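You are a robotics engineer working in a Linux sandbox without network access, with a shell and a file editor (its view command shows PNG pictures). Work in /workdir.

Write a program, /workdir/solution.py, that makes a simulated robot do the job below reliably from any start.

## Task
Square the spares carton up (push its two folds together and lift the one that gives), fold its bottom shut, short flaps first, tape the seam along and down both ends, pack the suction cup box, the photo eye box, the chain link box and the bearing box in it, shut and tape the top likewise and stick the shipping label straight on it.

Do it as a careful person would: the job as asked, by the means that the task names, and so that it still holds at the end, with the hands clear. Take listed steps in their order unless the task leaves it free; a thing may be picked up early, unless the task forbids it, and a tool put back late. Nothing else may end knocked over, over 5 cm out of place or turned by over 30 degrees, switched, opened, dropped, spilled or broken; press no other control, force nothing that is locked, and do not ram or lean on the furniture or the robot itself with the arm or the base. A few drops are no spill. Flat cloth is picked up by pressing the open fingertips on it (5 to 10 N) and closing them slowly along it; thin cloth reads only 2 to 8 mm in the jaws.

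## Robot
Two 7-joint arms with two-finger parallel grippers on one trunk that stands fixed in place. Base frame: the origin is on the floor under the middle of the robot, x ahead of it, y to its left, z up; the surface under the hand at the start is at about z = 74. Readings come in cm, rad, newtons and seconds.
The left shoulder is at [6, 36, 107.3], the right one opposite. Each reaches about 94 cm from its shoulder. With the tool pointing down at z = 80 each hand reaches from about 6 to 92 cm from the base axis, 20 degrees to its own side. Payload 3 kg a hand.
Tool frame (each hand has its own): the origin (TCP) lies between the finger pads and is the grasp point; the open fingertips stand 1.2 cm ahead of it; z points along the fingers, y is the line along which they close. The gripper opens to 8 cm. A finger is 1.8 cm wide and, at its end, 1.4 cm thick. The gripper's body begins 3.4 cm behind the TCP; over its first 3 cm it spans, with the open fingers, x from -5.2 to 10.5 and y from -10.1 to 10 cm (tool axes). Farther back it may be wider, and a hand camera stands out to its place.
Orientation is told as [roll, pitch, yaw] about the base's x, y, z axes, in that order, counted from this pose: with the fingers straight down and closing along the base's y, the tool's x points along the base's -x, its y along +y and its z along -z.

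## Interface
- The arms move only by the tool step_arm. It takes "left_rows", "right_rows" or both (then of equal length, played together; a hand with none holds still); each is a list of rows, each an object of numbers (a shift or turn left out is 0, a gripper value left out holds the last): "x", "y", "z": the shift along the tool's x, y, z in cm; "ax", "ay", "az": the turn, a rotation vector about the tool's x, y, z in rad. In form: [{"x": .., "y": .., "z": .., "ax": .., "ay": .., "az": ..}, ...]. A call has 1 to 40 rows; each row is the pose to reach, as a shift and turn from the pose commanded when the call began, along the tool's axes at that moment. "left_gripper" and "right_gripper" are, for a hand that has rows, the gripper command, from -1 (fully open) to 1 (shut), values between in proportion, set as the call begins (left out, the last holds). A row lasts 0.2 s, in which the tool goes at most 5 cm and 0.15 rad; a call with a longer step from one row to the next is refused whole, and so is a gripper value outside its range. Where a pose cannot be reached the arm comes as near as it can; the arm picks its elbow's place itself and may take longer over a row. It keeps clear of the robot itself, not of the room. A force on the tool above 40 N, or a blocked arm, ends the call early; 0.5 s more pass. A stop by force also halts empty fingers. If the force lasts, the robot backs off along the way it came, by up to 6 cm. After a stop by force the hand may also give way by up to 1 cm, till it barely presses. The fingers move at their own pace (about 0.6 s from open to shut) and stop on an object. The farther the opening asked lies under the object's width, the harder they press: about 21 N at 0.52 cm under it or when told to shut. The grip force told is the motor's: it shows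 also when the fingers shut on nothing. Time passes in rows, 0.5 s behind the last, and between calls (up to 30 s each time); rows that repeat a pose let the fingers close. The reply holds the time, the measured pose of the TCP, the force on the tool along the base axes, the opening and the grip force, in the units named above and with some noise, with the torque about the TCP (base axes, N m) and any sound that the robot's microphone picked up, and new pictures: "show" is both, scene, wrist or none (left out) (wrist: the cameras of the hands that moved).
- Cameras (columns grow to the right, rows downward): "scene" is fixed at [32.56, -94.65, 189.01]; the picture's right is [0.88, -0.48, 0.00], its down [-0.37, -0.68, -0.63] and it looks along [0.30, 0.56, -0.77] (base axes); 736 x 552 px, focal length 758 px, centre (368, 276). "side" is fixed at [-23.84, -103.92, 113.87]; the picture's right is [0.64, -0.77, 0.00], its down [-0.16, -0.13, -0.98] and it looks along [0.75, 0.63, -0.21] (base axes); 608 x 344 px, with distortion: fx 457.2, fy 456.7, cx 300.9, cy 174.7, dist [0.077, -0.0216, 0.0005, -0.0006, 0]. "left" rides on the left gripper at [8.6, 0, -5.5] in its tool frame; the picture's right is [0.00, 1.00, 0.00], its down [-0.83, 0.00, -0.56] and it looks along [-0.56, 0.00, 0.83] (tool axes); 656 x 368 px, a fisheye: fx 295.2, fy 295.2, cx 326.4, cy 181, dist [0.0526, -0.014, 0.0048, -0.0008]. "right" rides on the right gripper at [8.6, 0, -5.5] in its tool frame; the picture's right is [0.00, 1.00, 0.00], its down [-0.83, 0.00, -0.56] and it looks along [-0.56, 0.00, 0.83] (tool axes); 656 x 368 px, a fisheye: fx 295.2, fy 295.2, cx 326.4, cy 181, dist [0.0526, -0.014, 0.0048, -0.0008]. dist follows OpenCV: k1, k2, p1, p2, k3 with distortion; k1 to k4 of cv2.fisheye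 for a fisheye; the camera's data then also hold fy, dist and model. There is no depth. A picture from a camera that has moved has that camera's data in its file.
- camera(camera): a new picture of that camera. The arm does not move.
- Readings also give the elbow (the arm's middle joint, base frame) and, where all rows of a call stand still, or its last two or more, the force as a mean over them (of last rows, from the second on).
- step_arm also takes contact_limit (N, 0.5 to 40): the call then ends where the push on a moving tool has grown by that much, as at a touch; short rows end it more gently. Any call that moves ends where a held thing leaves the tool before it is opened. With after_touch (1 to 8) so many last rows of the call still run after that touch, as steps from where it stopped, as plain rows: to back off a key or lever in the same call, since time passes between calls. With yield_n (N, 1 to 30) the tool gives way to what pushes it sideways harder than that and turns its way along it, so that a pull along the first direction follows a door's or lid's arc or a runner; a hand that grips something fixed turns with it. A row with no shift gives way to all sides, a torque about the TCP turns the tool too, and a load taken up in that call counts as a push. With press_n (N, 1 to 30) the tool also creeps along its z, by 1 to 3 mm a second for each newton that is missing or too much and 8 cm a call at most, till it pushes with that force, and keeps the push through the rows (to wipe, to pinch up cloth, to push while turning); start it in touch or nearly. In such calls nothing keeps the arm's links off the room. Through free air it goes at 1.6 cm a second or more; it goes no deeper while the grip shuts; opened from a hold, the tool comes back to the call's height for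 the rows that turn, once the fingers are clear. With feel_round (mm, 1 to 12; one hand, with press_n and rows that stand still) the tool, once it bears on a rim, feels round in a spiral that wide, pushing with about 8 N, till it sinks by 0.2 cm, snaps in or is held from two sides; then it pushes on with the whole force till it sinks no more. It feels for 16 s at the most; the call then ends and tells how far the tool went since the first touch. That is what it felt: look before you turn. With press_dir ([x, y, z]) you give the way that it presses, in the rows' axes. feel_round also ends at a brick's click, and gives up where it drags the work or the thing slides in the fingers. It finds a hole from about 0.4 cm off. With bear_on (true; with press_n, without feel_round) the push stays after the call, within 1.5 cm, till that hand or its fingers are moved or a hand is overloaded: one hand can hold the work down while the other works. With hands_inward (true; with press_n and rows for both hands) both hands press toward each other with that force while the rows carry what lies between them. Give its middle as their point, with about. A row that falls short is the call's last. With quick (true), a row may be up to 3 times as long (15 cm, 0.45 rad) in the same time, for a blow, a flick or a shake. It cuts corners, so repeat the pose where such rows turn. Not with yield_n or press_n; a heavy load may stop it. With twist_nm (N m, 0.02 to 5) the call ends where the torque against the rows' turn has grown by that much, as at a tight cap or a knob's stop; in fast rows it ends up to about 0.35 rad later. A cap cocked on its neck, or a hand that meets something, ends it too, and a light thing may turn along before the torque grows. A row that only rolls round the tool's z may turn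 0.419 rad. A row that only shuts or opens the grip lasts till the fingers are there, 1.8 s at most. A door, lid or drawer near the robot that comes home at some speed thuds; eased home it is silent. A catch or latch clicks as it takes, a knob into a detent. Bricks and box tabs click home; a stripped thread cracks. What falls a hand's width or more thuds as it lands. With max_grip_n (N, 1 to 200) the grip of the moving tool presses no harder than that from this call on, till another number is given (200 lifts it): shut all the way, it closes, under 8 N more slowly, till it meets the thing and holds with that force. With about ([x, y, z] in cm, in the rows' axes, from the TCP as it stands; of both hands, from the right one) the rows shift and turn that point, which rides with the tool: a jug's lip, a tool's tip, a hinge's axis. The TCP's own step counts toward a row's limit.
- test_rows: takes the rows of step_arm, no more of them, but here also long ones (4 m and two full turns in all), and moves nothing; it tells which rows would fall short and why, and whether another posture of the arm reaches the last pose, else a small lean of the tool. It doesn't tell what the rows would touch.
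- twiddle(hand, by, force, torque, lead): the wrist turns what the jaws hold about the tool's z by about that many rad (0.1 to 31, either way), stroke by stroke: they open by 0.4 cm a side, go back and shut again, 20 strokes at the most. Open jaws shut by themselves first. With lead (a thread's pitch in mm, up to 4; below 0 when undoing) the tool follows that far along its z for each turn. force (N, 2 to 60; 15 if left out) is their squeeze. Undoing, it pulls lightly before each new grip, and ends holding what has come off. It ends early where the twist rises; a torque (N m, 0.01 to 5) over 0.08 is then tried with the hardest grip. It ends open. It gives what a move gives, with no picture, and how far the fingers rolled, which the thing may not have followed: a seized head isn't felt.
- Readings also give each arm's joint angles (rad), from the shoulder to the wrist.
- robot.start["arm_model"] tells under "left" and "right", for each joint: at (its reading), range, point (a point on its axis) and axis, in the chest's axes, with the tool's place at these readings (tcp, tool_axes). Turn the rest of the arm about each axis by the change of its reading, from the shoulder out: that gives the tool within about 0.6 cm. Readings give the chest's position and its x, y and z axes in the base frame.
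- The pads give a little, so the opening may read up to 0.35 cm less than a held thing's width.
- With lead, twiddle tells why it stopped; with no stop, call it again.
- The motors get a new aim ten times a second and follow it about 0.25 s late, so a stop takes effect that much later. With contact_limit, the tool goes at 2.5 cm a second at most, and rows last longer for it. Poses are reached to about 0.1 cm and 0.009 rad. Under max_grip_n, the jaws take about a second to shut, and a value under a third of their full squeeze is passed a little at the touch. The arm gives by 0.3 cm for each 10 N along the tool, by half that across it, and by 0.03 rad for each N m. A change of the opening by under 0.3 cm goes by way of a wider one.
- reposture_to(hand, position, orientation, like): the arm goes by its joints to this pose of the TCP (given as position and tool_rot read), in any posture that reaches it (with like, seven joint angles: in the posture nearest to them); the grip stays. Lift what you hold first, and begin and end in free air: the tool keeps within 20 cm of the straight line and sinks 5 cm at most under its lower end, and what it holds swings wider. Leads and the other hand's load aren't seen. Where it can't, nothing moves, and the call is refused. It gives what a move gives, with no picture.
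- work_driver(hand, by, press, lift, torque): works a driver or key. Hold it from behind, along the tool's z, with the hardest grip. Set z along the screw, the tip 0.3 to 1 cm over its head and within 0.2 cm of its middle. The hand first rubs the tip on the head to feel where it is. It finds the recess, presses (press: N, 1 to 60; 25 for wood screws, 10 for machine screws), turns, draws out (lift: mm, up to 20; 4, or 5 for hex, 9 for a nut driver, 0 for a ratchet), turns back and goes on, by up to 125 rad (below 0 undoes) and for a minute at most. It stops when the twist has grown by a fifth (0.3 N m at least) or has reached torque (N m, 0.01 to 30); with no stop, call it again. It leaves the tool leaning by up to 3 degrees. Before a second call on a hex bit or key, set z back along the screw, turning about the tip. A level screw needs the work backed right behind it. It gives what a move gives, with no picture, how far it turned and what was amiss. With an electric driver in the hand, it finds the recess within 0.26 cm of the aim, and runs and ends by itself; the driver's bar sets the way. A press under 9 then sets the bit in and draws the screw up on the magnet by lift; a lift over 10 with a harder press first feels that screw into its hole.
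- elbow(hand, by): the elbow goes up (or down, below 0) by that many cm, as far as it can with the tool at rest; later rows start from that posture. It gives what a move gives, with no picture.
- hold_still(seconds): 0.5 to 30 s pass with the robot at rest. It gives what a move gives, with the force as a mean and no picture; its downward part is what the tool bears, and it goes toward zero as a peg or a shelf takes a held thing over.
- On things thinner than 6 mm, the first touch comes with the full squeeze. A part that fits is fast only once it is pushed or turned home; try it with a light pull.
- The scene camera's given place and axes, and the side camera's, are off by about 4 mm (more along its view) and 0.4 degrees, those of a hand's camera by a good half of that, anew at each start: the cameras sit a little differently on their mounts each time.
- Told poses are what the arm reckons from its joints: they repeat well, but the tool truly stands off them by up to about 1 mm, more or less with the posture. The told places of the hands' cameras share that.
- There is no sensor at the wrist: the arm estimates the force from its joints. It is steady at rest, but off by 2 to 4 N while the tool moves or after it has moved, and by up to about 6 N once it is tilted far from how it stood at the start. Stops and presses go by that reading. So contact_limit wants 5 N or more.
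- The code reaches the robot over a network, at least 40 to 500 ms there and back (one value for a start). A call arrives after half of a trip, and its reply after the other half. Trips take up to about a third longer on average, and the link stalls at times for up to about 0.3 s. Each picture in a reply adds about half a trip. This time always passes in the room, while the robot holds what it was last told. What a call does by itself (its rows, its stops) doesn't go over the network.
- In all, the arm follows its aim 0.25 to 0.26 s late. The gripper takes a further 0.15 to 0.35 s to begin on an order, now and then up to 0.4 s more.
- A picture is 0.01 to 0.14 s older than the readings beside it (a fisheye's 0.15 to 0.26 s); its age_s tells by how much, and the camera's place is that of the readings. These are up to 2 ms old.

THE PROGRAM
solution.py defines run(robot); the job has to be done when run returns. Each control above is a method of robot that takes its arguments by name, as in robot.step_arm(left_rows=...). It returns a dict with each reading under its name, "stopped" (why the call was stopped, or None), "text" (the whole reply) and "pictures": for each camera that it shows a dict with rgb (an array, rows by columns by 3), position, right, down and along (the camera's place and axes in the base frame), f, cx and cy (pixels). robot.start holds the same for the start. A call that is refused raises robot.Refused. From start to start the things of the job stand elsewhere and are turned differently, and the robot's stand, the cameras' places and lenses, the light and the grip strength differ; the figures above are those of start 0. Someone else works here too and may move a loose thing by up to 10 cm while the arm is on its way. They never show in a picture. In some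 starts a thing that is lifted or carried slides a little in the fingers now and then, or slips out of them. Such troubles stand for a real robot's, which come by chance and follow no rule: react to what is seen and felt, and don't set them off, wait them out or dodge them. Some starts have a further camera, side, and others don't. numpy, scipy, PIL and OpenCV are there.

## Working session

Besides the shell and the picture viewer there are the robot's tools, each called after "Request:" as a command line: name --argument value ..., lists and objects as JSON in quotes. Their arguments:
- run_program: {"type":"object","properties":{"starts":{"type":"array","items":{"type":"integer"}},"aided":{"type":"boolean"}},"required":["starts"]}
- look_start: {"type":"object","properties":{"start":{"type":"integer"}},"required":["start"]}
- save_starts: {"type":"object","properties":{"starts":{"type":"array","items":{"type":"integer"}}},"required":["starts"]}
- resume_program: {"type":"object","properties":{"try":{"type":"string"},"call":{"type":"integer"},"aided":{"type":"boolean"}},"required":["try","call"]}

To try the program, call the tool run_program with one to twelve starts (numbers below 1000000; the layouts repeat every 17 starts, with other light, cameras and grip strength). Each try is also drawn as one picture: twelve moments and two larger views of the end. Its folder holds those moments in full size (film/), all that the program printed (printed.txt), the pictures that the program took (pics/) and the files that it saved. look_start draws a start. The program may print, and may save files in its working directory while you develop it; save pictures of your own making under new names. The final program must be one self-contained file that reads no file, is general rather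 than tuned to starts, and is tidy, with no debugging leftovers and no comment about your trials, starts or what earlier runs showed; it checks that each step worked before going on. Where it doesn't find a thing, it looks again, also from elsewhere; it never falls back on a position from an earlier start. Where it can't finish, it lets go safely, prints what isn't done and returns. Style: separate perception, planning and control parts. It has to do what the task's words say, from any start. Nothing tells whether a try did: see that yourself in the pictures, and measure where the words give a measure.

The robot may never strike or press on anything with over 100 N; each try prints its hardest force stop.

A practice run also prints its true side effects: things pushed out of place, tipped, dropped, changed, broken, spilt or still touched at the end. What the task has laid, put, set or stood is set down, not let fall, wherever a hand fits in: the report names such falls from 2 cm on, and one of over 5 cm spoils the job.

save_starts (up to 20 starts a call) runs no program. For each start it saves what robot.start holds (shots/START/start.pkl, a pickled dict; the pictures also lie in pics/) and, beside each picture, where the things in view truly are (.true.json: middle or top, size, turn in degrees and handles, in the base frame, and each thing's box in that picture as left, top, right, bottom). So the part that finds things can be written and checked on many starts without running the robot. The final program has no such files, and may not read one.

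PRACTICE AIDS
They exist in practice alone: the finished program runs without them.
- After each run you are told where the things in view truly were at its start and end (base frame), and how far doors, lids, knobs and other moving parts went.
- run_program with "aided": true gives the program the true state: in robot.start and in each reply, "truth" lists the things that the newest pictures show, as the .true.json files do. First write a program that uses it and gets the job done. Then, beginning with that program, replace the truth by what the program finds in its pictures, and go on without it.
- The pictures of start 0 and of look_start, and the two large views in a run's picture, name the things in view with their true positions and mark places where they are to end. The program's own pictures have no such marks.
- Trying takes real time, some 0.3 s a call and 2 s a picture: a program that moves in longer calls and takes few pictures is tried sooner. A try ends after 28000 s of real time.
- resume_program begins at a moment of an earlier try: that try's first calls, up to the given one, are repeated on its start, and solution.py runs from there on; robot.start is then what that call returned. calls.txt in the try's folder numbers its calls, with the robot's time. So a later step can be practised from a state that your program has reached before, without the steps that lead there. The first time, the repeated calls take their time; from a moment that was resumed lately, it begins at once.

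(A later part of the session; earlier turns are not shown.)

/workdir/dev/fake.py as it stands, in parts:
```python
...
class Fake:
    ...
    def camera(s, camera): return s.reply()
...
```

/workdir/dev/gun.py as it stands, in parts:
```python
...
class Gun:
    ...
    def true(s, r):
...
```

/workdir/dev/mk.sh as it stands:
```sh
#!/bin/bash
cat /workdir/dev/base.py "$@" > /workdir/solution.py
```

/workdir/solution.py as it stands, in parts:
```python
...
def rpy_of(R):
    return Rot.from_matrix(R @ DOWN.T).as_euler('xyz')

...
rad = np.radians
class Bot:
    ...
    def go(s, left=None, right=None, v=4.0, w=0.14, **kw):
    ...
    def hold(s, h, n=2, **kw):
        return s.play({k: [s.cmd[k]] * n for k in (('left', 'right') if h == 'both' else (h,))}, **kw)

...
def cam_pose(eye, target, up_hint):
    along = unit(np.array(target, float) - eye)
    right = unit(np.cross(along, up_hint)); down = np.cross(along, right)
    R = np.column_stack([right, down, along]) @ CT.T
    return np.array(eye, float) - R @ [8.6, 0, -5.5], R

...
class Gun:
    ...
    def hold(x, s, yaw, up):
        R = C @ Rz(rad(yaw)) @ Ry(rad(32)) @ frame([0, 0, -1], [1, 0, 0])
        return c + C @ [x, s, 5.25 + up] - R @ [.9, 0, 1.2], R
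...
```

View /workdir/pics/m.png

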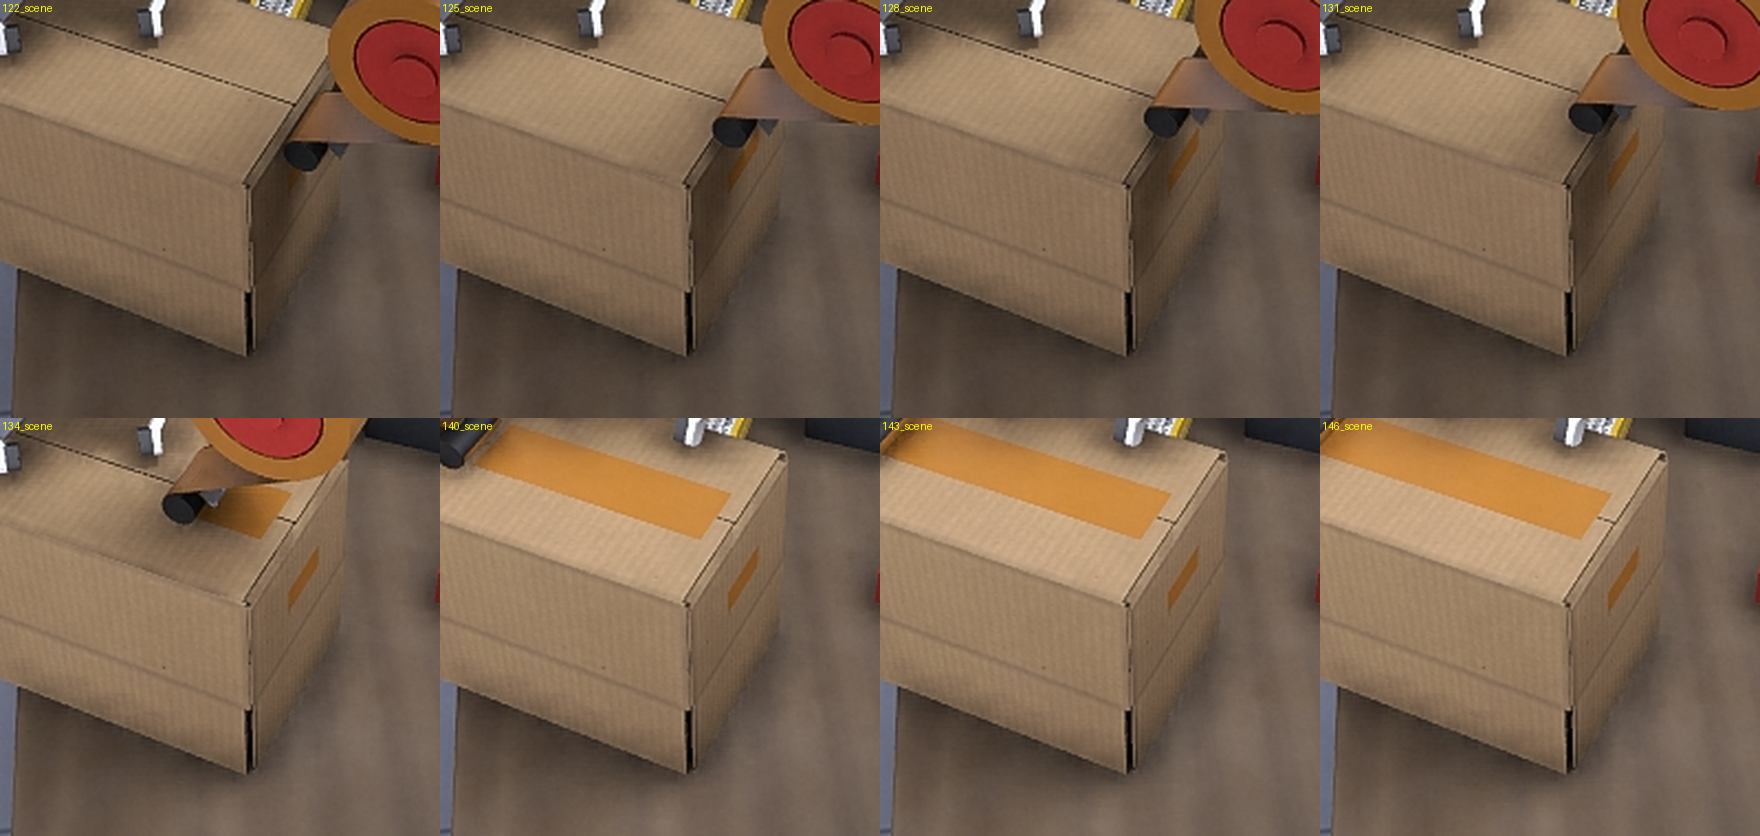

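```bash
cd /workdir && python - <<'E'
from PIL import Image
im=Image.open('runs/029_start11/film.png'); print(im.size); w,h=im.size
im.crop((0,int(h*.55),w,h)).resize((1400,int(1400*h*.45/w))).save('pics/m.png')
import json,glob
for s in range(17):
    T={}
    for f in glob.glob(f'shots/{s}/pics/*.true.json'):
        for t in json.load(open(f))['things']: T[t['name']]=t
    g=[t for n,t in T.items() if 'gun' in n]
    print(s,[(t['name'],t['centre'][:2],t['yaw']) for t in g], T['spares carton']['centre'][:2], T['spares carton']['yaw'], T.get('shipping label',{}).get('centre'))
E
```

```text
(1280, 1000)
0 [] [76.4, -23.7] -109.0 [89.0, 1.3, 81.5]
1 [] [67.5, -17.2] -92.0 [85.3, 0.4, 81.5]
2 [] [73.5, -22.5] -78.0 [90.8, -9.4, 81.5]
3 [] [71.6, -32.7] -95.0 [83.6, -5.0, 81.5]
4 [] [65.0, -32.3] -77.0 [87.0, 3.6, 81.5]
5 [] [68.6, -13.7] -90.0 [87.0, 3.7, 81.5]
6 [] [67.6, -36.3] -94.0 [85.9, -7.2, 81.5]
7 [] [72.5, -34.5] -90.0 [86.5, -9.0, 81.5]
8 [] [72.5, -29.5] -90.0 [86.5, -4.0, 81.5]
9 [] [67.6, -17.3] -64.0 [89.0, 14.4, 81.5]
10 [] [69.0, -26.5] -84.0 [89.5, 3.2, 81.5]
11 [] [65.8, -13.3] -81.0 [88.7, 12.9, 81.5]
12 [] [69.3, -21.0] -80.0 [88.7, 11.7, 81.5]
13 [] [75.5, -31.9] -86.0 [87.2, 1.8, 81.5]
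14 [] [69.1, -33.9] -76.0 [77.9, -5.8, 81.5]
15 [] [72.5, -34.5] -90.0 [86.5, -9.0, 81.5]
16 [] [70.6, -14.9] -71.0 [89.5, 8.7, 81.5]
```

View /workdir/pics/m.png

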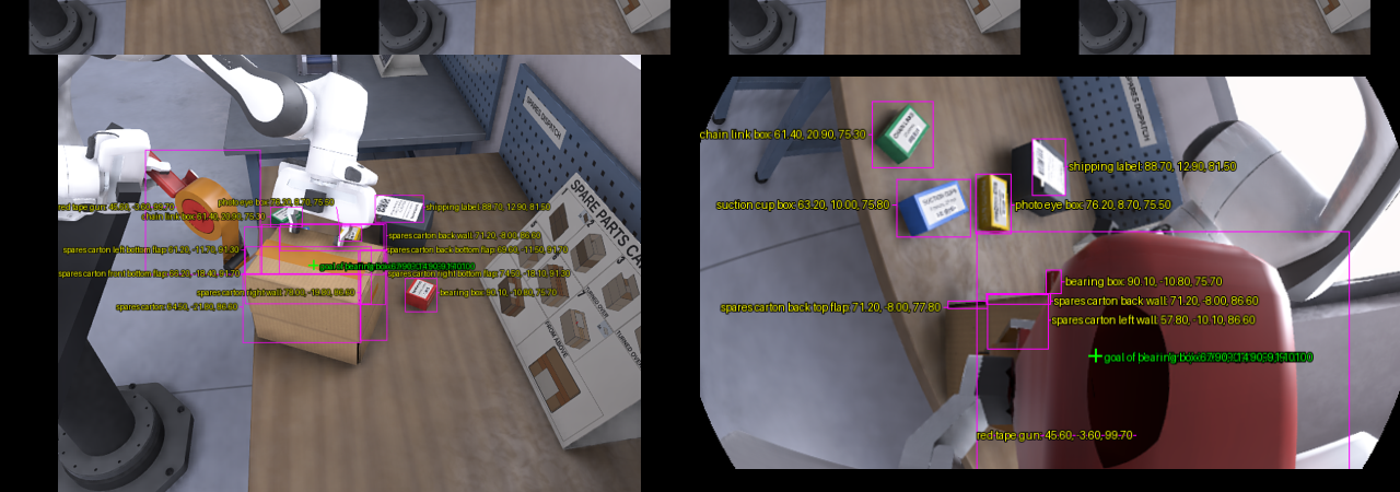

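```bash
cd /workdir
cp dev/e.py dev/e029.py
cat > dev/e.py <<'E'
def run(robot):
    b = Bot(robot); out = []; T = {}
    def pic(c):
        r = robot.camera(camera=c); out.append((c, r['pictures'][c]))
        for t in r['truth']: T[t['name']] = t
    def view(y): return cam_pose(np.array([55., y, 120]), [55 + 46 * np.tan(rad(25)), y, 74], [-1, 0, 0])
    b.go(left=view(16), right=view(-58)); b.hold('both', 1); pic('left'); pic('right'); pic('scene')
    b.go(right=view(-22)); b.hold('right', 1); pic('right')
    g = [t for n, t in T.items() if 'gun' in n]
    if g:
        c = np.array(g[0]['centre']); l = np.array(T['shipping label']['centre'])
        b.go(right=cam_pose(c + [-12, 0, 28], c + [4, 0, 0], [-1, 0, 0]), left=cam_pose(l + [-16, 4, 20], l + [2, 0, 0], [-1, 0, 0])); b.hold('both', 1); pic('right'); pic('left')
    pickle.dump((out, T), open('survey.pkl', 'wb'))
E
sh dev/mk.sh dev/e.py; cd dev; python - <<'E'
import sys; sys.path.insert(0,'..')
from solution import *
p,R=cam_pose(np.array([55., 0, 120]), [55 + 46 * np.tan(rad(25)), 0, 74], [-1, 0, 0]); print(p,rpy_of(R))
import pickle
for s in range(17):
    r=pickle.load(open(f'../shots/{s}/start.pkl','rb')); print(s,r['left_position'],r['right_position'],r['left_tool_rot'],r['chest position'])
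E
```

```text
[ 62.61962954   0.         113.20652919] [0.         0.15915767 0.        ]
0 [66.63, 19.05, 106.86] [54.71, -37.03, 98.15] [0.0, 0.0, 0.0] [-0.01, 0.01, 107.31]
1 [61.61, 17.37, 98.99] [61.04, -32.16, 105.34] [0.0, 0.0, 0.002] [0.01, -0.0, 107.29]
2 [47.9, 7.41, 104.33] [59.93, -34.2, 106.08] [0.0, -0.002, 0.0] [-0.02, -0.01, 107.29]
3 [55.09, 10.67, 102.3] [51.16, -37.08, 104.45] [0.0, 0.0, 0.0] [-0.02, -0.01, 107.3]
4 [63.7, 10.37, 108.55] [46.81, -43.32, 98.51] [0.0, 0.0, 0.0] [0.01, 0.01, 107.27]
5 [54.96, 17.05, 108.06] [61.0, -20.86, 99.36] [0.0, 0.0, 0.0] [-0.02, -0.01, 107.31]
6 [40.92, 3.18, 106.78] [50.44, -47.57, 100.68] [0.0, 0.0, 0.0] [0.0, -0.0, 107.3]
7 [43.84, 54.24, 97.69] [48.53, -38.25, 106.04] [0.0, 0.0, 0.0] [-0.0, -0.01, 107.28]
8 [43.07, 55.64, 104.55] [47.95, -38.38, 108.27] [0.0, 0.0, 0.0] [-0.0, -0.01, 107.29]
9 [57.98, 23.25, 98.23] [57.26, -32.12, 100.24] [0.0, 0.0, 0.0] [-0.0, 0.0, 107.29]
10 [41.86, 57.79, 107.55] [53.77, -31.71, 102.24] [-0.002, -0.002, 0.002] [0.0, 0.02, 107.3]
11 [54.44, 18.29, 107.05] [56.63, -34.47, 107.35] [-0.001, 0.002, -0.002] [0.0, 0.0, 107.29]
12 [55.35, 11.98, 102.79] [54.94, -29.42, 101.51] [0.0, 0.0, 0.0] [-0.02, -0.01, 107.29]
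13 [42.48, 56.79, 107.79] [49.35, -34.86, 108.14] [-0.002, 0.0, 0.002] [0.02, -0.0, 107.3]
14 [56.83, 2.15, 102.29] [47.06, -35.24, 108.15] [0.0, -0.002, 0.0] [0.01, -0.01, 107.31]
15 [57.86, 2.67, 103.21] [44.95, -44.21, 106.41] [0.0, 0.0, 0.0] [-0.0, -0.01, 107.29]
16 [55.35, 24.97, 102.72] [58.06, -19.29, 108.19] [0.002, 0.0, 0.002] [-0.01, 0.01, 107.3]
```

Request:
run_program --starts '[0,1,2,3,4,5,6,7,8]' --aided true

```text
start 0: the program ran to its end; ended at 14 s after 12 calls; force stops 0; side effects: none; picture: runs/030_start0/film.png
truly, at the start (base frame, cm): spares carton middle [76.4, -23.7, 74.2], turned -109.0 degrees; suction cup box middle [75.5, -4.4, 75.8], turned -122.0 degrees; spares carton inside top [72.2, -22.2, 81.8], turned -109.0 degrees; photo eye box middle [72.8, 9.1, 75.5], turned 73.0 degrees; chain link box middle [63.3, 9.3, 75.3], turned 4.0 degrees; bearing box middle [83.1, 18.2, 75.7], turned -81.0 degrees; shipping label middle [89.0, 1.3, 81.5], turned -103.0 degrees; spares carton back bottom flap middle [63.1, -35.0, 75.1], turned to 0.0 degrees (shut 90.0, open 0.0); spares carton right bottom flap middle [62.4, -38.4, 74.4], turned to -0.0 degrees (shut 90.0, open 0.0); spares carton back wall middle [71.5, -37.9, 75.1], turned to 178.0 degrees (shut 90.0, open 0.0); spares carton right wall middle [70.4, -41.2, 74.4], turned to 2.0 degrees (shut 90.0, open 0.0); spares carton front bottom flap middle [68.0, -20.8, 74.2], turned to 0.0 degrees (shut 90.0, open 0.0); spares carton left bottom flap middle [69.5, -17.6, 74.8], turned to 0.0 degrees (shut 90.0, open 0.0); spares carton right top flap middle [78.4, -43.9, 74.4], turned to -0.0 degrees (shut 90.0, open 0.0); spares carton back top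 flap middle [79.9, -40.7, 75.1], turned to 0.0 degrees (shut 90.0, open 0.0); spares carton left wall middle [77.5, -20.4, 74.8], turned to 2.0 degrees (shut 90.0, open 0.0)
truly, at the end (base frame, cm): spares carton middle [76.4, -23.7, 74.2], turned -109.0 degrees; suction cup box middle [75.5, -4.4, 75.8], turned -122.0 degrees; spares carton inside top [72.2, -22.2, 81.8], turned -109.0 degrees; photo eye box middle [72.8, 9.1, 75.5], turned 73.0 degrees; chain link box middle [63.3, 9.3, 75.3], turned 4.0 degrees; bearing box middle [83.1, 18.2, 75.7], turned -81.0 degrees; shipping label middle [89.0, 1.3, 81.5], turned -103.0 degrees; label feeder middle [91.6, 0.7, 77.7], turned -103.0 degrees; red tape gun middle [81.0, -65.5, 76.9], turned 33.0 degrees; spares carton right top flap middle [78.4, -43.9, 74.4], turned to -0.0 degrees (shut 90.0, open 0.0); spares carton left wall middle [77.5, -20.4, 74.8], turned to 2.0 degrees (shut 90.0, open 0.0); spares carton left bottom flap middle [69.5, -17.6, 74.8], turned to 0.0 degrees (shut 90.0, open 0.0); spares carton back top flap middle [79.9, -40.7, 75.1], turned to 0.0 degrees (shut 90.0, open 0.0); spares carton right wall middle [70.4, -41.2, 74.4], turned to 2.0 degrees (shut 90.0, open 0.0); spares carton left top flap middle [85.6, -23.1, 74.8], turned to 0.0 degrees (shut 90.0, open 0.0); spares carton back wall middle [71.5, -37.9, 75.1], turned to 178.0 degrees (shut 90.0, open 0.0)
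truly, parts that move: spares carton back bottom flap turns from 90 (shut) to 0 (open) degrees: 0 at the start, 0 to 0 on the way, 0 at the end; spares carton right bottom flap turns from 90 (shut) to 0 (open) degrees: -0 at the start, -0 to -0 on the way, -0 at the end; spares carton back wall turns from 90 (shut) to 0 (open) degrees: 178 at the start, 178 to 178 on the way, 178 at the end; spares carton right wall turns from 90 (shut) to 0 (open) degrees: 2 at the start, 2 to 2 on the way, 2 at the end; spares carton front bottom flap turns from 90 (shut) to 0 (open) degrees: 0 at the start, 0 to 0 on the way, 0 at the end; spares carton left bottom flap turns from 90 (shut) to 0 (open) degrees: 0 at the start, 0 to 0 on the way, 0 at the end; spares carton right top flap turns from 90 (shut) to 0 (open) degrees: -0 at the start, -0 to -0 on the way, -0 at the end; spares carton back top flap turns from 90 (shut) to 0 (open) degrees: 0 at the start, 0 to 0 on the way, 0 at the end

start 1: the program ran to its end; ended at 15 s after 12 calls; force stops 0; side effects: none; picture: runs/030_start1/film.png
truly, at the start (base frame, cm): spares carton middle [67.5, -17.2, 74.2], turned -92.0 degrees; suction cup box middle [62.2, 8.7, 75.8], turned 61.0 degrees; spares carton inside top [63.1, -17.1, 81.8], turned -92.0 degrees; photo eye box middle [61.5, 30.3, 75.5], turned 2.0 degrees; chain link box middle [71.8, 13.5, 75.3], turned -84.0 degrees; bearing box middle [72.2, 24.8, 75.7], turned -92.0 degrees; shipping label middle [85.3, 0.4, 81.5], turned -98.0 degrees; spares carton back bottom flap middle [58.1, -31.9, 75.1], turned to 0.0 degrees (shut 90.0, open 0.0); spares carton back wall middle [67.0, -32.2, 75.1], turned to 178.0 degrees (shut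 90.0, open 0.0); spares carton right bottom flap middle [58.4, -35.4, 74.4], turned to -0.0 degrees (shut 90.0, open 0.0); spares carton right wall middle [66.8, -35.7, 74.4], turned to 2.0 degrees (shut 90.0, open 0.0); spares carton back top flap middle [75.8, -32.5, 75.1], turned to 0.0 degrees (shut 90.0, open 0.0); spares carton right top flap middle [75.3, -36.0, 74.4], turned to -0.0 degrees (shut 90.0, open 0.0); spares carton front bottom flap middle [58.6, -16.9, 74.2], turned to 0.0 degrees (shut 90.0, open 0.0); spares carton left bottom flap middle [59.1, -13.4, 74.8], turned to 0.0 degrees (shut 90.0, open 0.0); spares carton left wall middle [67.6, -13.7, 74.8], turned to 2.0 degrees (shut 90.0, open 0.0)
truly, at the end (base frame, cm): spares carton middle [67.5, -17.2, 74.2], turned -92.0 degrees; suction cup box middle [62.2, 8.7, 75.8], turned 61.0 degrees; spares carton inside top [63.1, -17.1, 81.8], turned -92.0 degrees; photo eye box middle [61.5, 30.3, 75.5], turned 2.0 degrees; chain link box middle [71.8, 13.5, 75.3], turned -84.0 degrees; bearing box middle [72.2, 24.8, 75.7], turned -92.0 degrees; shipping label middle [85.3, 0.4, 81.5], turned -98.0 degrees; label feeder middle [87.9, 0.0, 77.7], turned -98.0 degrees; red tape gun middle [76.9, -52.5, 76.9], turned 21.0 degrees; spares carton left top flap middle [76.1, -14.0, 74.8], turned to 0.0 degrees (shut 90.0, open 0.0); spares carton right top flap middle [75.3, -36.0, 74.4], turned to -0.0 degrees (shut 90.0, open 0.0); spares carton right wall middle [66.8, -35.7, 74.4], turned to 2.0 degrees (shut 90.0, open 0.0); spares carton left wall middle [67.6, -13.7, 74.8], turned to 2.0 degrees (shut 90.0, open 0.0); spares carton back top flap middle [75.8, -32.5, 75.1], turned to 0.0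 degrees (shut 90.0, open 0.0); spares carton front top flap middle [76.4, -17.5, 74.2], turned to 0.0 degrees (shut 90.0, open 0.0); spares carton back wall middle [67.0, -32.2, 75.1], turned to 178.0 degrees (shut 90.0, open 0.0)
truly, parts that move: spares carton back bottom flap turns from 90 (shut) to 0 (open) degrees: 0 at the start, 0 to 0 on the way, 0 at the end; spares carton back wall turns from 90 (shut) to 0 (open) degrees: 178 at the start, 178 to 178 on the way, 178 at the end; spares carton right bottom flap turns from 90 (shut) to 0 (open) degrees: -0 at the start, -0 to -0 on the way, -0 at the end; spares carton right wall turns from 90 (shut) to 0 (open) degrees: 2 at the start, 2 to 2 on the way, 2 at the end; spares carton back top flap turns from 90 (shut) to 0 (open) degrees: 0 at the start, 0 to 0 on the way, 0 at the end; spares carton right top flap turns from 90 (shut) to 0 (open) degrees: -0 at the start, -0 to -0 on the way, -0 at the end; spares carton front bottom flap turns from 90 (shut) to 0 (open) degrees: 0 at the start, 0 to 0 on the way, 0 at the end; spares carton left bottom flap turns from 90 (shut) to 0 (open) degrees: 0 at the start, 0 to 0 on the way, 0 at the end

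start 2: the program ran to its end; ended at 12 s after 12 calls; force stops 0; side effects: none; picture: runs/030_start2/film.png
truly, at the start (base frame, cm): spares carton middle [73.5, -22.5, 74.2], turned -78.0 degrees; suction cup box middle [62.0, -3.5, 75.8], turned -5.0 degrees; spares carton inside top [69.1, -23.4, 81.8], turned -78.0 degrees; photo eye box middle [69.1, 6.0, 75.5], turned -162.0 degrees; chain link box middle [78.8, -4.2, 75.3], turned -15.0 degrees; bearing box middle [83.1, 5.0, 75.7], turned -12.0 degrees; shipping label middle [90.8, -9.4, 81.5], turned -88.0 degrees; spares carton back bottom flap middle [67.9, -39.0, 75.1], turned to 0.0 degrees (shut 90.0, open 0.0); spares carton front bottom flap middle [64.8, -24.4, 74.2], turned to 0.0 degrees (shut 90.0, open 0.0); spares carton right bottom flap middle [69.0, -42.4, 74.4], turned to -0.0 degrees (shut 90.0, open 0.0); spares carton left bottom flap middle [64.5, -20.8, 74.8], turned to 0.0 degrees (shut 90.0, open 0.0); spares carton back wall middle [76.6, -37.2, 75.1], turned to 178.0 degrees (shut 90.0, open 0.0); spares carton right wall middle [77.3, -40.6, 74.4], turned to 2.0 degrees (shut 90.0, open 0.0); spares carton left wall middle [72.8, -19.1, 74.8], turned to 2.0 degrees (shut 90.0, open 0.0); spares carton back top flap middle [85.3, -35.3, 75.1], turned to 0.0 degrees (shut 90.0, open 0.0); spares carton front top flap middle [82.2, -20.7, 74.2], turned to 0.0 degrees (shut 90.0, open 0.0)
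truly, at the end (base frame, cm): spares carton middle [73.5, -22.5, 74.2], turned -78.0 degrees; suction cup box middle [62.0, -3.5, 75.8], turned -5.0 degrees; spares carton inside top [69.1, -23.4, 81.8], turned -78.0 degrees; photo eye box middle [69.1, 6.0, 75.5], turned -162.0 degrees; chain link box middle [78.8, -4.2, 75.3], turned -15.0 degrees; bearing box middle [83.1, 5.0, 75.7], turned -12.0 degrees; shipping label middle [90.8, -9.4, 81.5], turned -88.0 degrees; red tape gun middle [77.3, -66.0, 76.9], turned 15.0 degrees; label feeder middle [93.4, -9.3, 77.7], turned -88.0 degrees; spares carton left top flap middle [81.1, -17.3, 74.8], turned to 0.0 degrees (shut 90.0, open 0.0); spares carton right bottom flap middle [69.0, -42.4, 74.4], turned to -0.0 degrees (shut 90.0, open 0.0); spares carton left wall middle [72.8, -19.1, 74.8], turned to 2.0 degrees (shut 90.0, open 0.0); spares carton right wall middle [77.3, -40.6, 74.4], turned to 2.0 degrees (shut 90.0, open 0.0); spares carton back bottom flap middle [67.9, -39.0, 75.1], turned to 0.0 degrees (shut 90.0, open 0.0); spares carton front top flap middle [82.2, -20.7, 74.2], turned to 0.0 degrees (shut 90.0, open 0.0); spares carton back wall middle [76.6, -37.2, 75.1], turned to 178.0 degrees (shut 90.0, open 0.0)
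truly, parts that move: spares carton back bottom flap turns from 90 (shut) to 0 (open) degrees: 0 at the start, 0 to 0 on the way, 0 at the end; spares carton front bottom flap turns from 90 (shut) to 0 (open) degrees: 0 at the start, 0 to 0 on the way, 0 at the end; spares carton right bottom flap turns from 90 (shut) to 0 (open) degrees: -0 at the start, -0 to -0 on the way, -0 at the end; spares carton left bottom flap turns from 90 (shut) to 0 (open) degrees: 0 at the start, 0 to 0 on the way, 0 at the end; spares carton back wall turns from 90 (shut) to 0 (open) degrees: 178 at the start, 178 to 178 on the way, 178 at the end; spares carton right wall turns from 90 (shut) to 0 (open) degrees: 2 at the start, 2 to 2 on the way, 2 at the end; spares carton left wall turns from 90 (shut) to 0 (open) degrees: 2 at the start, 2 to 2 on the way, 2 at the end; spares carton back top flap turns from 90 (shut) to 0 (open) degrees: 0 at the start, 0 to 0 on the way, 0 at the end
10.9 left REACH ['row 10 (row 10: the arm is stretched; short by 2.0 cm and 0.017 rad)'] [0.44, 1.11, 0.03, 0.52, 0.09, 1.39, 0.45]

start 3: the program ran to its end; ended at 14 s after 12 calls; force stops 0; side effects: none; picture: runs/030_start3/film.png
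truly, at the start (base frame, cm): spares carton middle [71.6, -32.7, 74.2], turned -95.0 degrees; suction cup box middle [59.7, -3.7, 75.8], turned -122.0 degrees; spares carton inside top [67.2, -32.3, 81.8], turned -95.0 degrees; photo eye box middle [62.1, 14.6, 75.5], turned -163.0 degrees; chain link box middle [70.0, -10.8, 75.3], turned -137.0 degrees; bearing box middle [69.0, -1.0, 75.7], turned -164.0 degrees; shipping label middle [83.6, -5.0, 81.5], turned -96.0 degrees; spares carton back bottom flap middle [61.5, -46.9, 75.1], turned to 0.0 degrees (shut 90.0, open 0.0); spares carton front bottom flap middle [62.7, -31.9, 74.2], turned to 0.0 degrees (shut 90.0, open 0.0); spares carton left bottom flap middle [63.4, -28.5, 74.8], turned to 0.0 degrees (shut 90.0, open 0.0); spares carton right bottom flap middle [61.6, -50.4, 74.4], turned to -0.0 degrees (shut 90.0, open 0.0); spares carton back wall middle [70.3, -47.6, 75.1], turned to 178.0 degrees (shut 90.0, open 0.0); spares carton left wall middle [71.9, -29.2, 74.8], turned to 2.0 degrees (shut 90.0, open 0.0); spares carton right wall middle [70.1, -51.1, 74.4], turned to 2.0 degrees (shut 90.0, open 0.0); spares carton back top flap middle [79.2, -48.4, 75.1], turned to 0.0 degrees (shut 90.0, open 0.0); spares carton left top flap middle [80.4, -29.9, 74.8], turned to 0.0 degrees (shut 90.0, open 0.0)
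truly, at the end (base frame, cm): spares carton middle [71.6, -32.7, 74.2], turned -95.0 degrees; suction cup box middle [59.7, -3.7, 75.8], turned -122.0 degrees; spares carton inside top [67.2, -32.3, 81.8], turned -95.0 degrees; photo eye box middle [62.1, 14.6, 75.5], turned -163.0 degrees; chain link box middle [70.0, -10.8, 75.3], turned -137.0 degrees; bearing box middle [69.0, -1.0, 75.7], turned -164.0 degrees; shipping label middle [83.6, -5.0, 81.5], turned -96.0 degrees; label feeder middle [86.2, -5.2, 77.7], turned -96.0 degrees; red tape gun middle [85.9, -63.3, 76.9], turned 26.0 degrees; spares carton right top flap middle [78.5, -51.8, 74.4], turned to -0.0 degrees (shut 90.0, open 0.0); spares carton back top flap middle [79.2, -48.4, 75.1], turned to 0.0 degrees (shut 90.0, open 0.0); spares carton right wall middle [70.1, -51.1, 74.4], turned to 2.0 degrees (shut 90.0, open 0.0); spares carton back wall middle [70.3, -47.6, 75.1], turned to 178.0 degrees (shut 90.0, open 0.0); spares carton right bottom flap middle [61.6, -50.4, 74.4], turned to -0.0 degrees (shut 90.0, open 0.0); spares carton back bottom flap middle [61.5, -46.9, 75.1], turned to 0.0 degrees (shut 90.0, open 0.0); spares carton front top flap middle [80.5, -33.4, 74.2], turned to 0.0 degrees (shut 90.0, open 0.0)
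truly, parts that move: spares carton back bottom flap turns from 90 (shut) to 0 (open) degrees: 0 at the start, 0 to 0 on the way, 0 at the end; spares carton front bottom flap turns from 90 (shut) to 0 (open) degrees: 0 at the start, 0 to 0 on the way, 0 at the end; spares carton left bottom flap turns from 90 (shut) to 0 (open) degrees: 0 at the start, 0 to 0 on the way, 0 at the end; spares carton right bottom flap turns from 90 (shut) to 0 (open) degrees: -0 at the start, -0 to -0 on the way, -0 at the end; spares carton back wall turns from 90 (shut) to 0 (open) degrees: 178 at the start, 178 to 178 on the way, 178 at the end; spares carton left wall turns from 90 (shut) to 0 (open) degrees: 2 at the start, 2 to 2 on the way, 2 at the end; spares carton right wall turns from 90 (shut) to 0 (open) degrees: 2 at the start, 2 to 2 on the way, 2 at the end; spares carton back top flap turns from 90 (shut) to 0 (open) degrees: 0 at the start, 0 to 0 on the way, 0 at the end
11.7 right REACH ['row 11 (row 11: the arm is stretched; short by 0.7 cm and 0.0 rad)'] [-0.28, 1.14, -0.07, 0.42, 0.04, 1.66, -0.31]

start 4: the program ran to its end; ended at 13 s after 12 calls; force stops 0; side effects: none; picture: runs/030_start4/film.png
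truly, at the start (base frame, cm): spares carton middle [65.0, -32.3, 74.2], turned -77.0 degrees; suction cup box middle [61.8, -3.1, 75.8], turned 52.0 degrees; spares carton inside top [60.7, -33.3, 81.8], turned -77.0 degrees; photo eye box middle [77.1, -10.5, 75.5], turned -20.0 degrees; chain link box middle [67.0, 15.4, 75.3], turned 35.0 degrees; bearing box middle [77.6, 1.2, 75.7], turned 12.0 degrees; shipping label middle [87.0, 3.6, 81.5], turned -92.0 degrees; spares carton back bottom flap middle [59.8, -48.9, 75.1], turned to 0.0 degrees (shut 90.0, open 0.0); spares carton front bottom flap middle [56.4, -34.3, 74.2], turned to 0.0 degrees (shut 90.0, open 0.0); spares carton left bottom flap middle [55.9, -30.8, 74.8], turned to 0.0 degrees (shut 90.0, open 0.0); spares carton right bottom flap middle [61.0, -52.2, 74.4], turned to -0.0 degrees (shut 90.0, open 0.0); spares carton back wall middle [68.5, -46.9, 75.1], turned to 178.0 degrees (shut 90.0, open 0.0); spares carton left wall middle [64.2, -28.9, 74.8], turned to 2.0 degrees (shut 90.0, open 0.0); spares carton right wall middle [69.3, -50.3, 74.4], turned to 2.0 degrees (shut 90.0, open 0.0); spares carton back top flap middle [77.1, -44.8, 75.1], turned to 0.0 degrees (shut 90.0, open 0.0); spares carton front top flap middle [73.7, -30.2, 74.2], turned to 0.0 degrees (shut 90.0, open 0.0)
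truly, at the end (base frame, cm): spares carton middle [65.0, -32.3, 74.2], turned -77.0 degrees; suction cup box middle [61.8, -3.1, 75.8], turned 52.0 degrees; spares carton inside top [60.7, -33.3, 81.8], turned -77.0 degrees; photo eye box middle [77.1, -10.5, 75.5], turned -20.0 degrees; chain link box middle [67.0, 15.4, 75.3], turned 35.0 degrees; bearing box middle [77.6, 1.2, 75.7], turned 12.0 degrees; shipping label middle [87.0, 3.6, 81.5], turned -92.0 degrees; label feeder middle [89.6, 3.5, 77.7], turned -92.0 degrees; red tape gun middle [80.4, -67.5, 76.9], turned 30.0 degrees; spares carton right wall middle [69.3, -50.3, 74.4], turned to 2.0 degrees (shut 90.0, open 0.0); spares carton right top flap middle [77.5, -48.3, 74.4], turned to -0.0 degrees (shut 90.0, open 0.0); spares carton back wall middle [68.5, -46.9, 75.1], turned to 178.0 degrees (shut 90.0, open 0.0); spares carton right bottom flap middle [61.0, -52.2, 74.4], turned to -0.0 degrees (shut 90.0, open 0.0); spares carton back top flap middle [77.1, -44.8, 75.1], turned to 0.0 degrees (shut 90.0, open 0.0); spares carton back bottom flap middle [59.8, -48.9, 75.1], turned to 0.0 degrees (shut 90.0, open 0.0); spares carton left top flap middle [72.5, -26.9, 74.8], turned to 0.0 degrees (shut 90.0, open 0.0)
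truly, parts that move: spares carton back bottom flap turns from 90 (shut) to 0 (open) degrees: 0 at the start, 0 to 0 on the way, 0 at the end; spares carton front bottom flap turns from 90 (shut) to 0 (open) degrees: 0 at the start, 0 to 0 on the way, 0 at the end; spares carton left bottom flap turns from 90 (shut) to 0 (open) degrees: 0 at the start, 0 to 0 on the way, 0 at the end; spares carton right bottom flap turns from 90 (shut) to 0 (open) degrees: -0 at the start, -0 to -0 on the way, -0 at the end; spares carton back wall turns from 90 (shut) to 0 (open) degrees: 178 at the start, 178 to 178 on the way, 178 at the end; spares carton left wall turns from 90 (shut) to 0 (open) degrees: 2 at the start, 2 to 2 on the way, 2 at the end; spares carton right wall turns from 90 (shut) to 0 (open) degrees: 2 at the start, 2 to 2 on the way, 2 at the end; spares carton back top flap turns from 90 (shut) to 0 (open) degrees: 0 at the start, 0 to 0 on the way, 0 at the end

start 5: the program ran to its end; ended at 14 s after 12 calls; force stops 0; side effects: none; picture: runs/030_start5/film.png
truly, at the start (base frame, cm): spares carton middle [68.6, -13.7, 74.2], turned -90.0 degrees; suction cup box middle [64.7, 3.9, 75.8], turned -78.0 degrees; spares carton inside top [64.1, -13.7, 81.8], turned -90.0 degrees; photo eye box middle [65.5, 29.1, 75.5], turned 75.0 degrees; chain link box middle [75.0, 4.5, 75.3], turned 11.0 degrees; bearing box middle [74.2, 21.3, 75.7], turned 172.0 degrees; shipping label middle [87.0, 3.7, 81.5], turned -68.0 degrees; spares carton back bottom flap middle [59.7, -28.7, 75.1], turned to 0.0 degrees (shut 90.0, open 0.0); spares carton front bottom flap middle [59.7, -13.7, 74.2], turned to 0.0 degrees (shut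 90.0, open 0.0); spares carton back wall middle [68.6, -28.7, 75.1], turned to 178.0 degrees (shut 90.0, open 0.0); spares carton left bottom flap middle [60.0, -10.2, 74.8], turned to 0.0 degrees (shut 90.0, open 0.0); spares carton right bottom flap middle [60.1, -32.2, 74.4], turned to -0.0 degrees (shut 90.0, open 0.0); spares carton left wall middle [68.5, -10.2, 74.8], turned to 2.0 degrees (shut 90.0, open 0.0); spares carton right wall middle [68.6, -32.2, 74.4], turned to 2.0 degrees (shut 90.0, open 0.0); spares carton back top flap middle [77.5, -28.6, 75.1], turned to 0.0 degrees (shut 90.0, open 0.0); spares carton front top flap middle [77.4, -13.7, 74.2], turned to 0.0 degrees (shut 90.0, open 0.0)
truly, at the end (base frame, cm): spares carton middle [68.6, -13.7, 74.2], turned -90.0 degrees; suction cup box middle [64.7, 3.9, 75.8], turned -78.0 degrees; spares carton inside top [64.1, -13.7, 81.8], turned -90.0 degrees; photo eye box middle [65.5, 29.1, 75.5], turned 75.0 degrees; chain link box middle [75.0, 4.5, 75.3], turned 11.0 degrees; bearing box middle [74.2, 21.3, 75.7], turned 172.0 degrees; shipping label middle [87.0, 3.7, 81.5], turned -68.0 degrees; label feeder middle [89.4, 4.7, 77.7], turned -68.0 degrees; red tape gun middle [85.7, -52.8, 76.9], turned 32.0 degrees; spares carton left top flap middle [77.0, -10.1, 74.8], turned to 0.0 degrees (shut 90.0, open 0.0); spares carton left wall middle [68.5, -10.2, 74.8], turned to 2.0 degrees (shut 90.0, open 0.0); spares carton front top flap middle [77.4, -13.7, 74.2], turned to 0.0 degrees (shut 90.0, open 0.0); spares carton right top flap middle [77.1, -32.2, 74.4], turned to -0.0 degrees (shut 90.0, open 0.0); spares carton back top flap middle [77.5, -28.6, 75.1], turned to 0.0 degrees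 (shut 90.0, open 0.0); spares carton right wall middle [68.6, -32.2, 74.4], turned to 2.0 degrees (shut 90.0, open 0.0); spares carton left bottom flap middle [60.0, -10.2, 74.8], turned to 0.0 degrees (shut 90.0, open 0.0)
truly, parts that move: spares carton back bottom flap turns from 90 (shut) to 0 (open) degrees: 0 at the start, 0 to 0 on the way, 0 at the end; spares carton front bottom flap turns from 90 (shut) to 0 (open) degrees: 0 at the start, 0 to 0 on the way, 0 at the end; spares carton back wall turns from 90 (shut) to 0 (open) degrees: 178 at the start, 178 to 178 on the way, 178 at the end; spares carton left bottom flap turns from 90 (shut) to 0 (open) degrees: 0 at the start, 0 to 0 on the way, 0 at the end; spares carton right bottom flap turns from 90 (shut) to 0 (open) degrees: -0 at the start, -0 to -0 on the way, -0 at the end; spares carton left wall turns from 90 (shut) to 0 (open) degrees: 2 at the start, 2 to 2 on the way, 2 at the end; spares carton right wall turns from 90 (shut) to 0 (open) degrees: 2 at the start, 2 to 2 on the way, 2 at the end; spares carton back top flap turns from 90 (shut) to 0 (open) degrees: 0 at the start, 0 to 0 on the way, 0 at the end

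start 6: the program ran to its end; ended at 10 s after 12 calls; force stops 0; side effects: none; picture: runs/030_start6/film.png
truly, at the start (base frame, cm): spares carton middle [67.6, -36.3, 74.2], turned -94.0 degrees; suction cup box middle [93.6, -24.8, 75.8], turned 33.0 degrees; spares carton inside top [63.2, -36.0, 81.8], turned -94.0 degrees; photo eye box middle [66.1, -2.1, 75.5], turned 112.0 degrees; chain link box middle [74.7, -15.6, 75.3], turned -135.0 degrees; bearing box middle [64.0, -13.1, 75.7], turned -52.0 degrees; shipping label middle [85.9, -7.2, 81.5], turned -100.0 degrees; spares carton back bottom flap middle [57.8, -50.7, 75.1], turned to 0.0 degrees (shut 90.0, open 0.0); spares carton right bottom flap middle [57.9, -54.2, 74.4], turned to -0.0 degrees (shut 90.0, open 0.0); spares carton front bottom flap middle [58.7, -35.7, 74.2], turned to 0.0 degrees (shut 90.0, open 0.0); spares carton back wall middle [66.6, -51.2, 75.1], turned to 178.0 degrees (shut 90.0, open 0.0); spares carton left bottom flap middle [59.4, -32.2, 74.8], turned to 0.0 degrees (shut 90.0, open 0.0); spares carton right wall middle [66.4, -54.8, 74.4], turned to 2.0 degrees (shut 90.0, open 0.0); spares carton left wall middle [67.8, -32.8, 74.8], turned to 2.0 degrees (shut 90.0, open 0.0); spares carton back top flap middle [75.5, -51.8, 75.1], turned to 0.0 degrees (shut 90.0, open 0.0); spares carton right top flap middle [74.9, -55.3, 74.4], turned to -0.0 degrees (shut 90.0, open 0.0)
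truly, at the end (base frame, cm): spares carton middle [67.6, -36.3, 74.2], turned -94.0 degrees; suction cup box middle [93.6, -24.8, 75.8], turned 33.0 degrees; spares carton inside top [63.2, -36.0, 81.8], turned -94.0 degrees; photo eye box middle [66.1, -2.1, 75.5], turned 112.0 degrees; chain link box middle [74.7, -15.6, 75.3], turned -135.0 degrees; bearing box middle [64.0, -13.1, 75.7], turned -52.0 degrees; shipping label middle [85.9, -7.2, 81.5], turned -100.0 degrees; label feeder middle [88.5, -7.7, 77.7], turned -100.0 degrees; red tape gun middle [74.5, -70.2, 76.9], turned 16.0 degrees; spares carton right top flap middle [74.9, -55.3, 74.4], turned to -0.0 degrees (shut 90.0, open 0.0); spares carton right wall middle [66.4, -54.8, 74.4], turned to 2.0 degrees (shut 90.0, open 0.0); spares carton back top flap middle [75.5, -51.8, 75.1], turned to 0.0 degrees (shut 90.0, open 0.0); spares carton back wall middle [66.6, -51.2, 75.1], turned to 178.0 degrees (shut 90.0, open 0.0); spares carton right bottom flap middle [57.9, -54.2, 74.4], turned to -0.0 degrees (shut 90.0, open 0.0); spares carton back bottom flap middle [57.8, -50.7, 75.1], turned to 0.0 degrees (shut 90.0, open 0.0); spares carton left top flap middle [76.3, -33.3, 74.8], turned to 0.0 degrees (shut 90.0, open 0.0)
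truly, parts that move: spares carton back bottom flap turns from 90 (shut) to 0 (open) degrees: 0 at the start, 0 to 0 on the way, 0 at the end; spares carton right bottom flap turns from 90 (shut) to 0 (open) degrees: -0 at the start, -0 to -0 on the way, -0 at the end; spares carton front bottom flap turns from 90 (shut) to 0 (open) degrees: 0 at the start, 0 to 0 on the way, 0 at the end; spares carton back wall turns from 90 (shut) to 0 (open) degrees: 178 at the start, 178 to 178 on the way, 178 at the end; spares carton left bottom flap turns from 90 (shut) to 0 (open) degrees: 0 at the start, 0 to 0 on the way, 0 at the end; spares carton right wall turns from 90 (shut) to 0 (open) degrees: 2 at the start, 2 to 2 on the way, 2 at the end; spares carton left wall turns from 90 (shut) to 0 (open) degrees: 2 at the start, 2 to 2 on the way, 2 at the end; spares carton back top flap turns from 90 (shut) to 0 (open) degrees: 0 at the start, 0 to 0 on the way, 0 at the end

start 7: the program ran to its end; ended at 19 s after 12 calls; force stops 0; side effects: none; picture: runs/030_start7/film.png
truly, at the start (base frame, cm): spares carton middle [72.5, -34.5, 74.2], turned -90.0 degrees; suction cup box middle [75.5, -6.7, 75.8], turned -112.0 degrees; spares carton inside top [68.0, -34.5, 81.8], turned -90.0 degrees; photo eye box middle [80.5, 4.3, 75.5], turned -114.0 degrees; chain link box middle [73.2, -16.8, 75.3], turned -27.0 degrees; bearing box middle [88.1, -19.8, 75.7], turned 85.0 degrees; shipping label middle [86.5, -9.0, 81.5], turned -90.0 degrees; spares carton front bottom flap middle [63.6, -34.5, 74.2], turned to 0.0 degrees (shut 90.0, open 0.0); spares carton left bottom flap middle [64.0, -31.0, 74.8], turned to 0.0 degrees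 (shut 90.0, open 0.0); spares carton back bottom flap middle [63.6, -49.5, 75.1], turned to 0.0 degrees (shut 90.0, open 0.0); spares carton right bottom flap middle [64.0, -53.0, 74.4], turned to -0.0 degrees (shut 90.0, open 0.0); spares carton left wall middle [72.5, -31.0, 74.8], turned to 2.0 degrees (shut 90.0, open 0.0); spares carton back wall middle [72.5, -49.5, 75.1], turned to 178.0 degrees (shut 90.0, open 0.0); spares carton right wall middle [72.5, -53.0, 74.4], turned to 2.0 degrees (shut 90.0, open 0.0)
truly, at the end (base frame, cm): spares carton middle [72.5, -34.5, 74.2], turned -90.0 degrees; suction cup box middle [75.5, -6.7, 75.8], turned -112.0 degrees; spares carton inside top [68.0, -34.5, 81.8], turned -90.0 degrees; photo eye box middle [80.5, 4.3, 75.5], turned -114.0 degrees; chain link box middle [73.2, -16.8, 75.3], turned -27.0 degrees; bearing box middle [88.1, -19.8, 75.7], turned 85.0 degrees; shipping label middle [86.5, -9.0, 81.5], turned -90.0 degrees; label feeder middle [89.1, -9.0, 77.7], turned -90.0 degrees; red tape gun middle [75.4, -75.6, 76.9], turned 10.0 degrees; spares carton right wall middle [72.5, -53.0, 74.4], turned to 2.0 degrees (shut 90.0, open 0.0); spares carton right bottom flap middle [64.0, -53.0, 74.4], turned to -0.0 degrees (shut 90.0, open 0.0); spares carton left top flap middle [81.0, -31.0, 74.8], turned to 0.0 degrees (shut 90.0, open 0.0); spares carton right top flap middle [81.0, -53.0, 74.4], turned to -0.0 degrees (shut 90.0, open 0.0); spares carton left wall middle [72.5, -31.0, 74.8], turned to 2.0 degrees (shut 90.0, open 0.0); spares carton back wall middle [72.5, -49.5, 75.1], turned to 178.0 degrees (shut 90.0, open 0.0); spares carton back bottom flap middle [63.6, -49.5, 75.1],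 turned to 0.0 degrees (shut 90.0, open 0.0)
truly, parts that move: spares carton front bottom flap turns from 90 (shut) to 0 (open) degrees: 0 at the start, 0 to 0 on the way, 0 at the end; spares carton left bottom flap turns from 90 (shut) to 0 (open) degrees: 0 at the start, 0 to 0 on the way, 0 at the end; spares carton back bottom flap turns from 90 (shut) to 0 (open) degrees: 0 at the start, 0 to 0 on the way, 0 at the end; spares carton right bottom flap turns from 90 (shut) to 0 (open) degrees: -0 at the start, -0 to -0 on the way, -0 at the end; spares carton left wall turns from 90 (shut) to 0 (open) degrees: 2 at the start, 2 to 2 on the way, 2 at the end; spares carton back wall turns from 90 (shut) to 0 (open) degrees: 178 at the start, 178 to 178 on the way, 178 at the end; spares carton right wall turns from 90 (shut) to 0 (open) degrees: 2 at the start, 2 to 2 on the way, 2 at the end; spares carton right top flap turns from 90 (shut) to 0 (open) degrees: -0 at the start, -0 to -0 on the way, -0 at the end
16.0 left REACH ['row 15 (row 15: the arm is stretched; short by 0.8 cm and 0.0 rad)'] [0.42, 1.24, 0.31, 0.4, -0.19, 1.31, 0.53]

start 8: the program ran to its end; ended at 17 s after 12 calls; force stops 0; side effects: none; picture: runs/030_start8/film.png
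truly, at the start (base frame, cm): spares carton middle [72.5, -29.5, 74.2], turned -90.0 degrees; suction cup box middle [63.6, -14.7, 75.8], turned 179.0 degrees; spares carton inside top [68.0, -29.5, 81.8], turned -90.0 degrees; photo eye box middle [59.1, 1.8, 75.5], turned -64.0 degrees; chain link box middle [73.4, -11.4, 75.3], turned 48.0 degrees; bearing box middle [74.5, -2.9, 75.7], turned -14.0 degrees; shipping label middle [86.5, -4.0, 81.5], turned -90.0 degrees; spares carton back bottom flap middle [63.6, -44.5, 75.1], turned to 0.0 degrees (shut 90.0, open 0.0); spares carton front bottom flap middle [63.6, -29.5, 74.2], turned to 0.0 degrees (shut 90.0, open 0.0); spares carton right bottom flap middle [64.0, -48.0, 74.4], turned to -0.0 degrees (shut 90.0, open 0.0); spares carton left bottom flap middle [64.0, -26.0, 74.8], turned to 0.0 degrees (shut 90.0, open 0.0); spares carton back wall middle [72.5, -44.5, 75.1], turned to 178.0 degrees (shut 90.0, open 0.0); spares carton left wall middle [72.5, -26.0, 74.8], turned to 2.0 degrees (shut 90.0, open 0.0)
truly, at the end (base frame, cm): spares carton middle [72.5, -29.5, 74.2], turned -90.0 degrees; suction cup box middle [63.6, -14.7, 75.8], turned 179.0 degrees; spares carton inside top [68.0, -29.5, 81.8], turned -90.0 degrees; photo eye box middle [59.1, 1.8, 75.5], turned -64.0 degrees; chain link box middle [73.4, -11.4, 75.3], turned 48.0 degrees; bearing box middle [74.5, -2.9, 75.7], turned -14.0 degrees; shipping label middle [86.5, -4.0, 81.5], turned -90.0 degrees; label feeder middle [89.1, -4.0, 77.7], turned -90.0 degrees; red tape gun middle [75.4, -70.6, 76.9], turned 10.0 degrees; spares carton right wall middle [72.5, -48.0, 74.4], turned to 2.0 degrees (shut 90.0, open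 0.0); spares carton left top flap middle [81.0, -26.0, 74.8], turned to 0.0 degrees (shut 90.0, open 0.0); spares carton right bottom flap middle [64.0, -48.0, 74.4], turned to -0.0 degrees (shut 90.0, open 0.0); spares carton left wall middle [72.5, -26.0, 74.8], turned to 2.0 degrees (shut 90.0, open 0.0); spares carton right top flap middle [81.0, -48.0, 74.4], turned to -0.0 degrees (shut 90.0, open 0.0); spares carton back wall middle [72.5, -44.5, 75.1], turned to 178.0 degrees (shut 90.0, open 0.0); spares carton back bottom flap middle [63.6, -44.5, 75.1], turned to 0.0 degrees (shut 90.0, open 0.0)
truly, parts that move: spares carton back bottom flap turns from 90 (shut) to 0 (open) degrees: 0 at the start, 0 to 0 on the way, 0 at the end; spares carton front bottom flap turns from 90 (shut) to 0 (open) degrees: 0 at the start, 0 to 0 on the way, 0 at the end; spares carton right bottom flap turns from 90 (shut) to 0 (open) degrees: -0 at the start, -0 to -0 on the way, -0 at the end; spares carton left bottom flap turns from 90 (shut) to 0 (open) degrees: 0 at the start, 0 to 0 on the way, 0 at the end; spares carton back wall turns from 90 (shut) to 0 (open) degrees: 178 at the start, 178 to 178 on the way, 178 at the end; spares carton left wall turns from 90 (shut) to 0 (open) degrees: 2 at the start, 2 to 2 on the way, 2 at the end; spares carton back top flap turns from 90 (shut) to 0 (open) degrees: 0 at the start, 0 to 0 on the way, 0 at the end; spares carton left top flap turns from 90 (shut) to 0 (open) degrees: 0 at the start, 0 to 0 on the way, 0 at the end
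```

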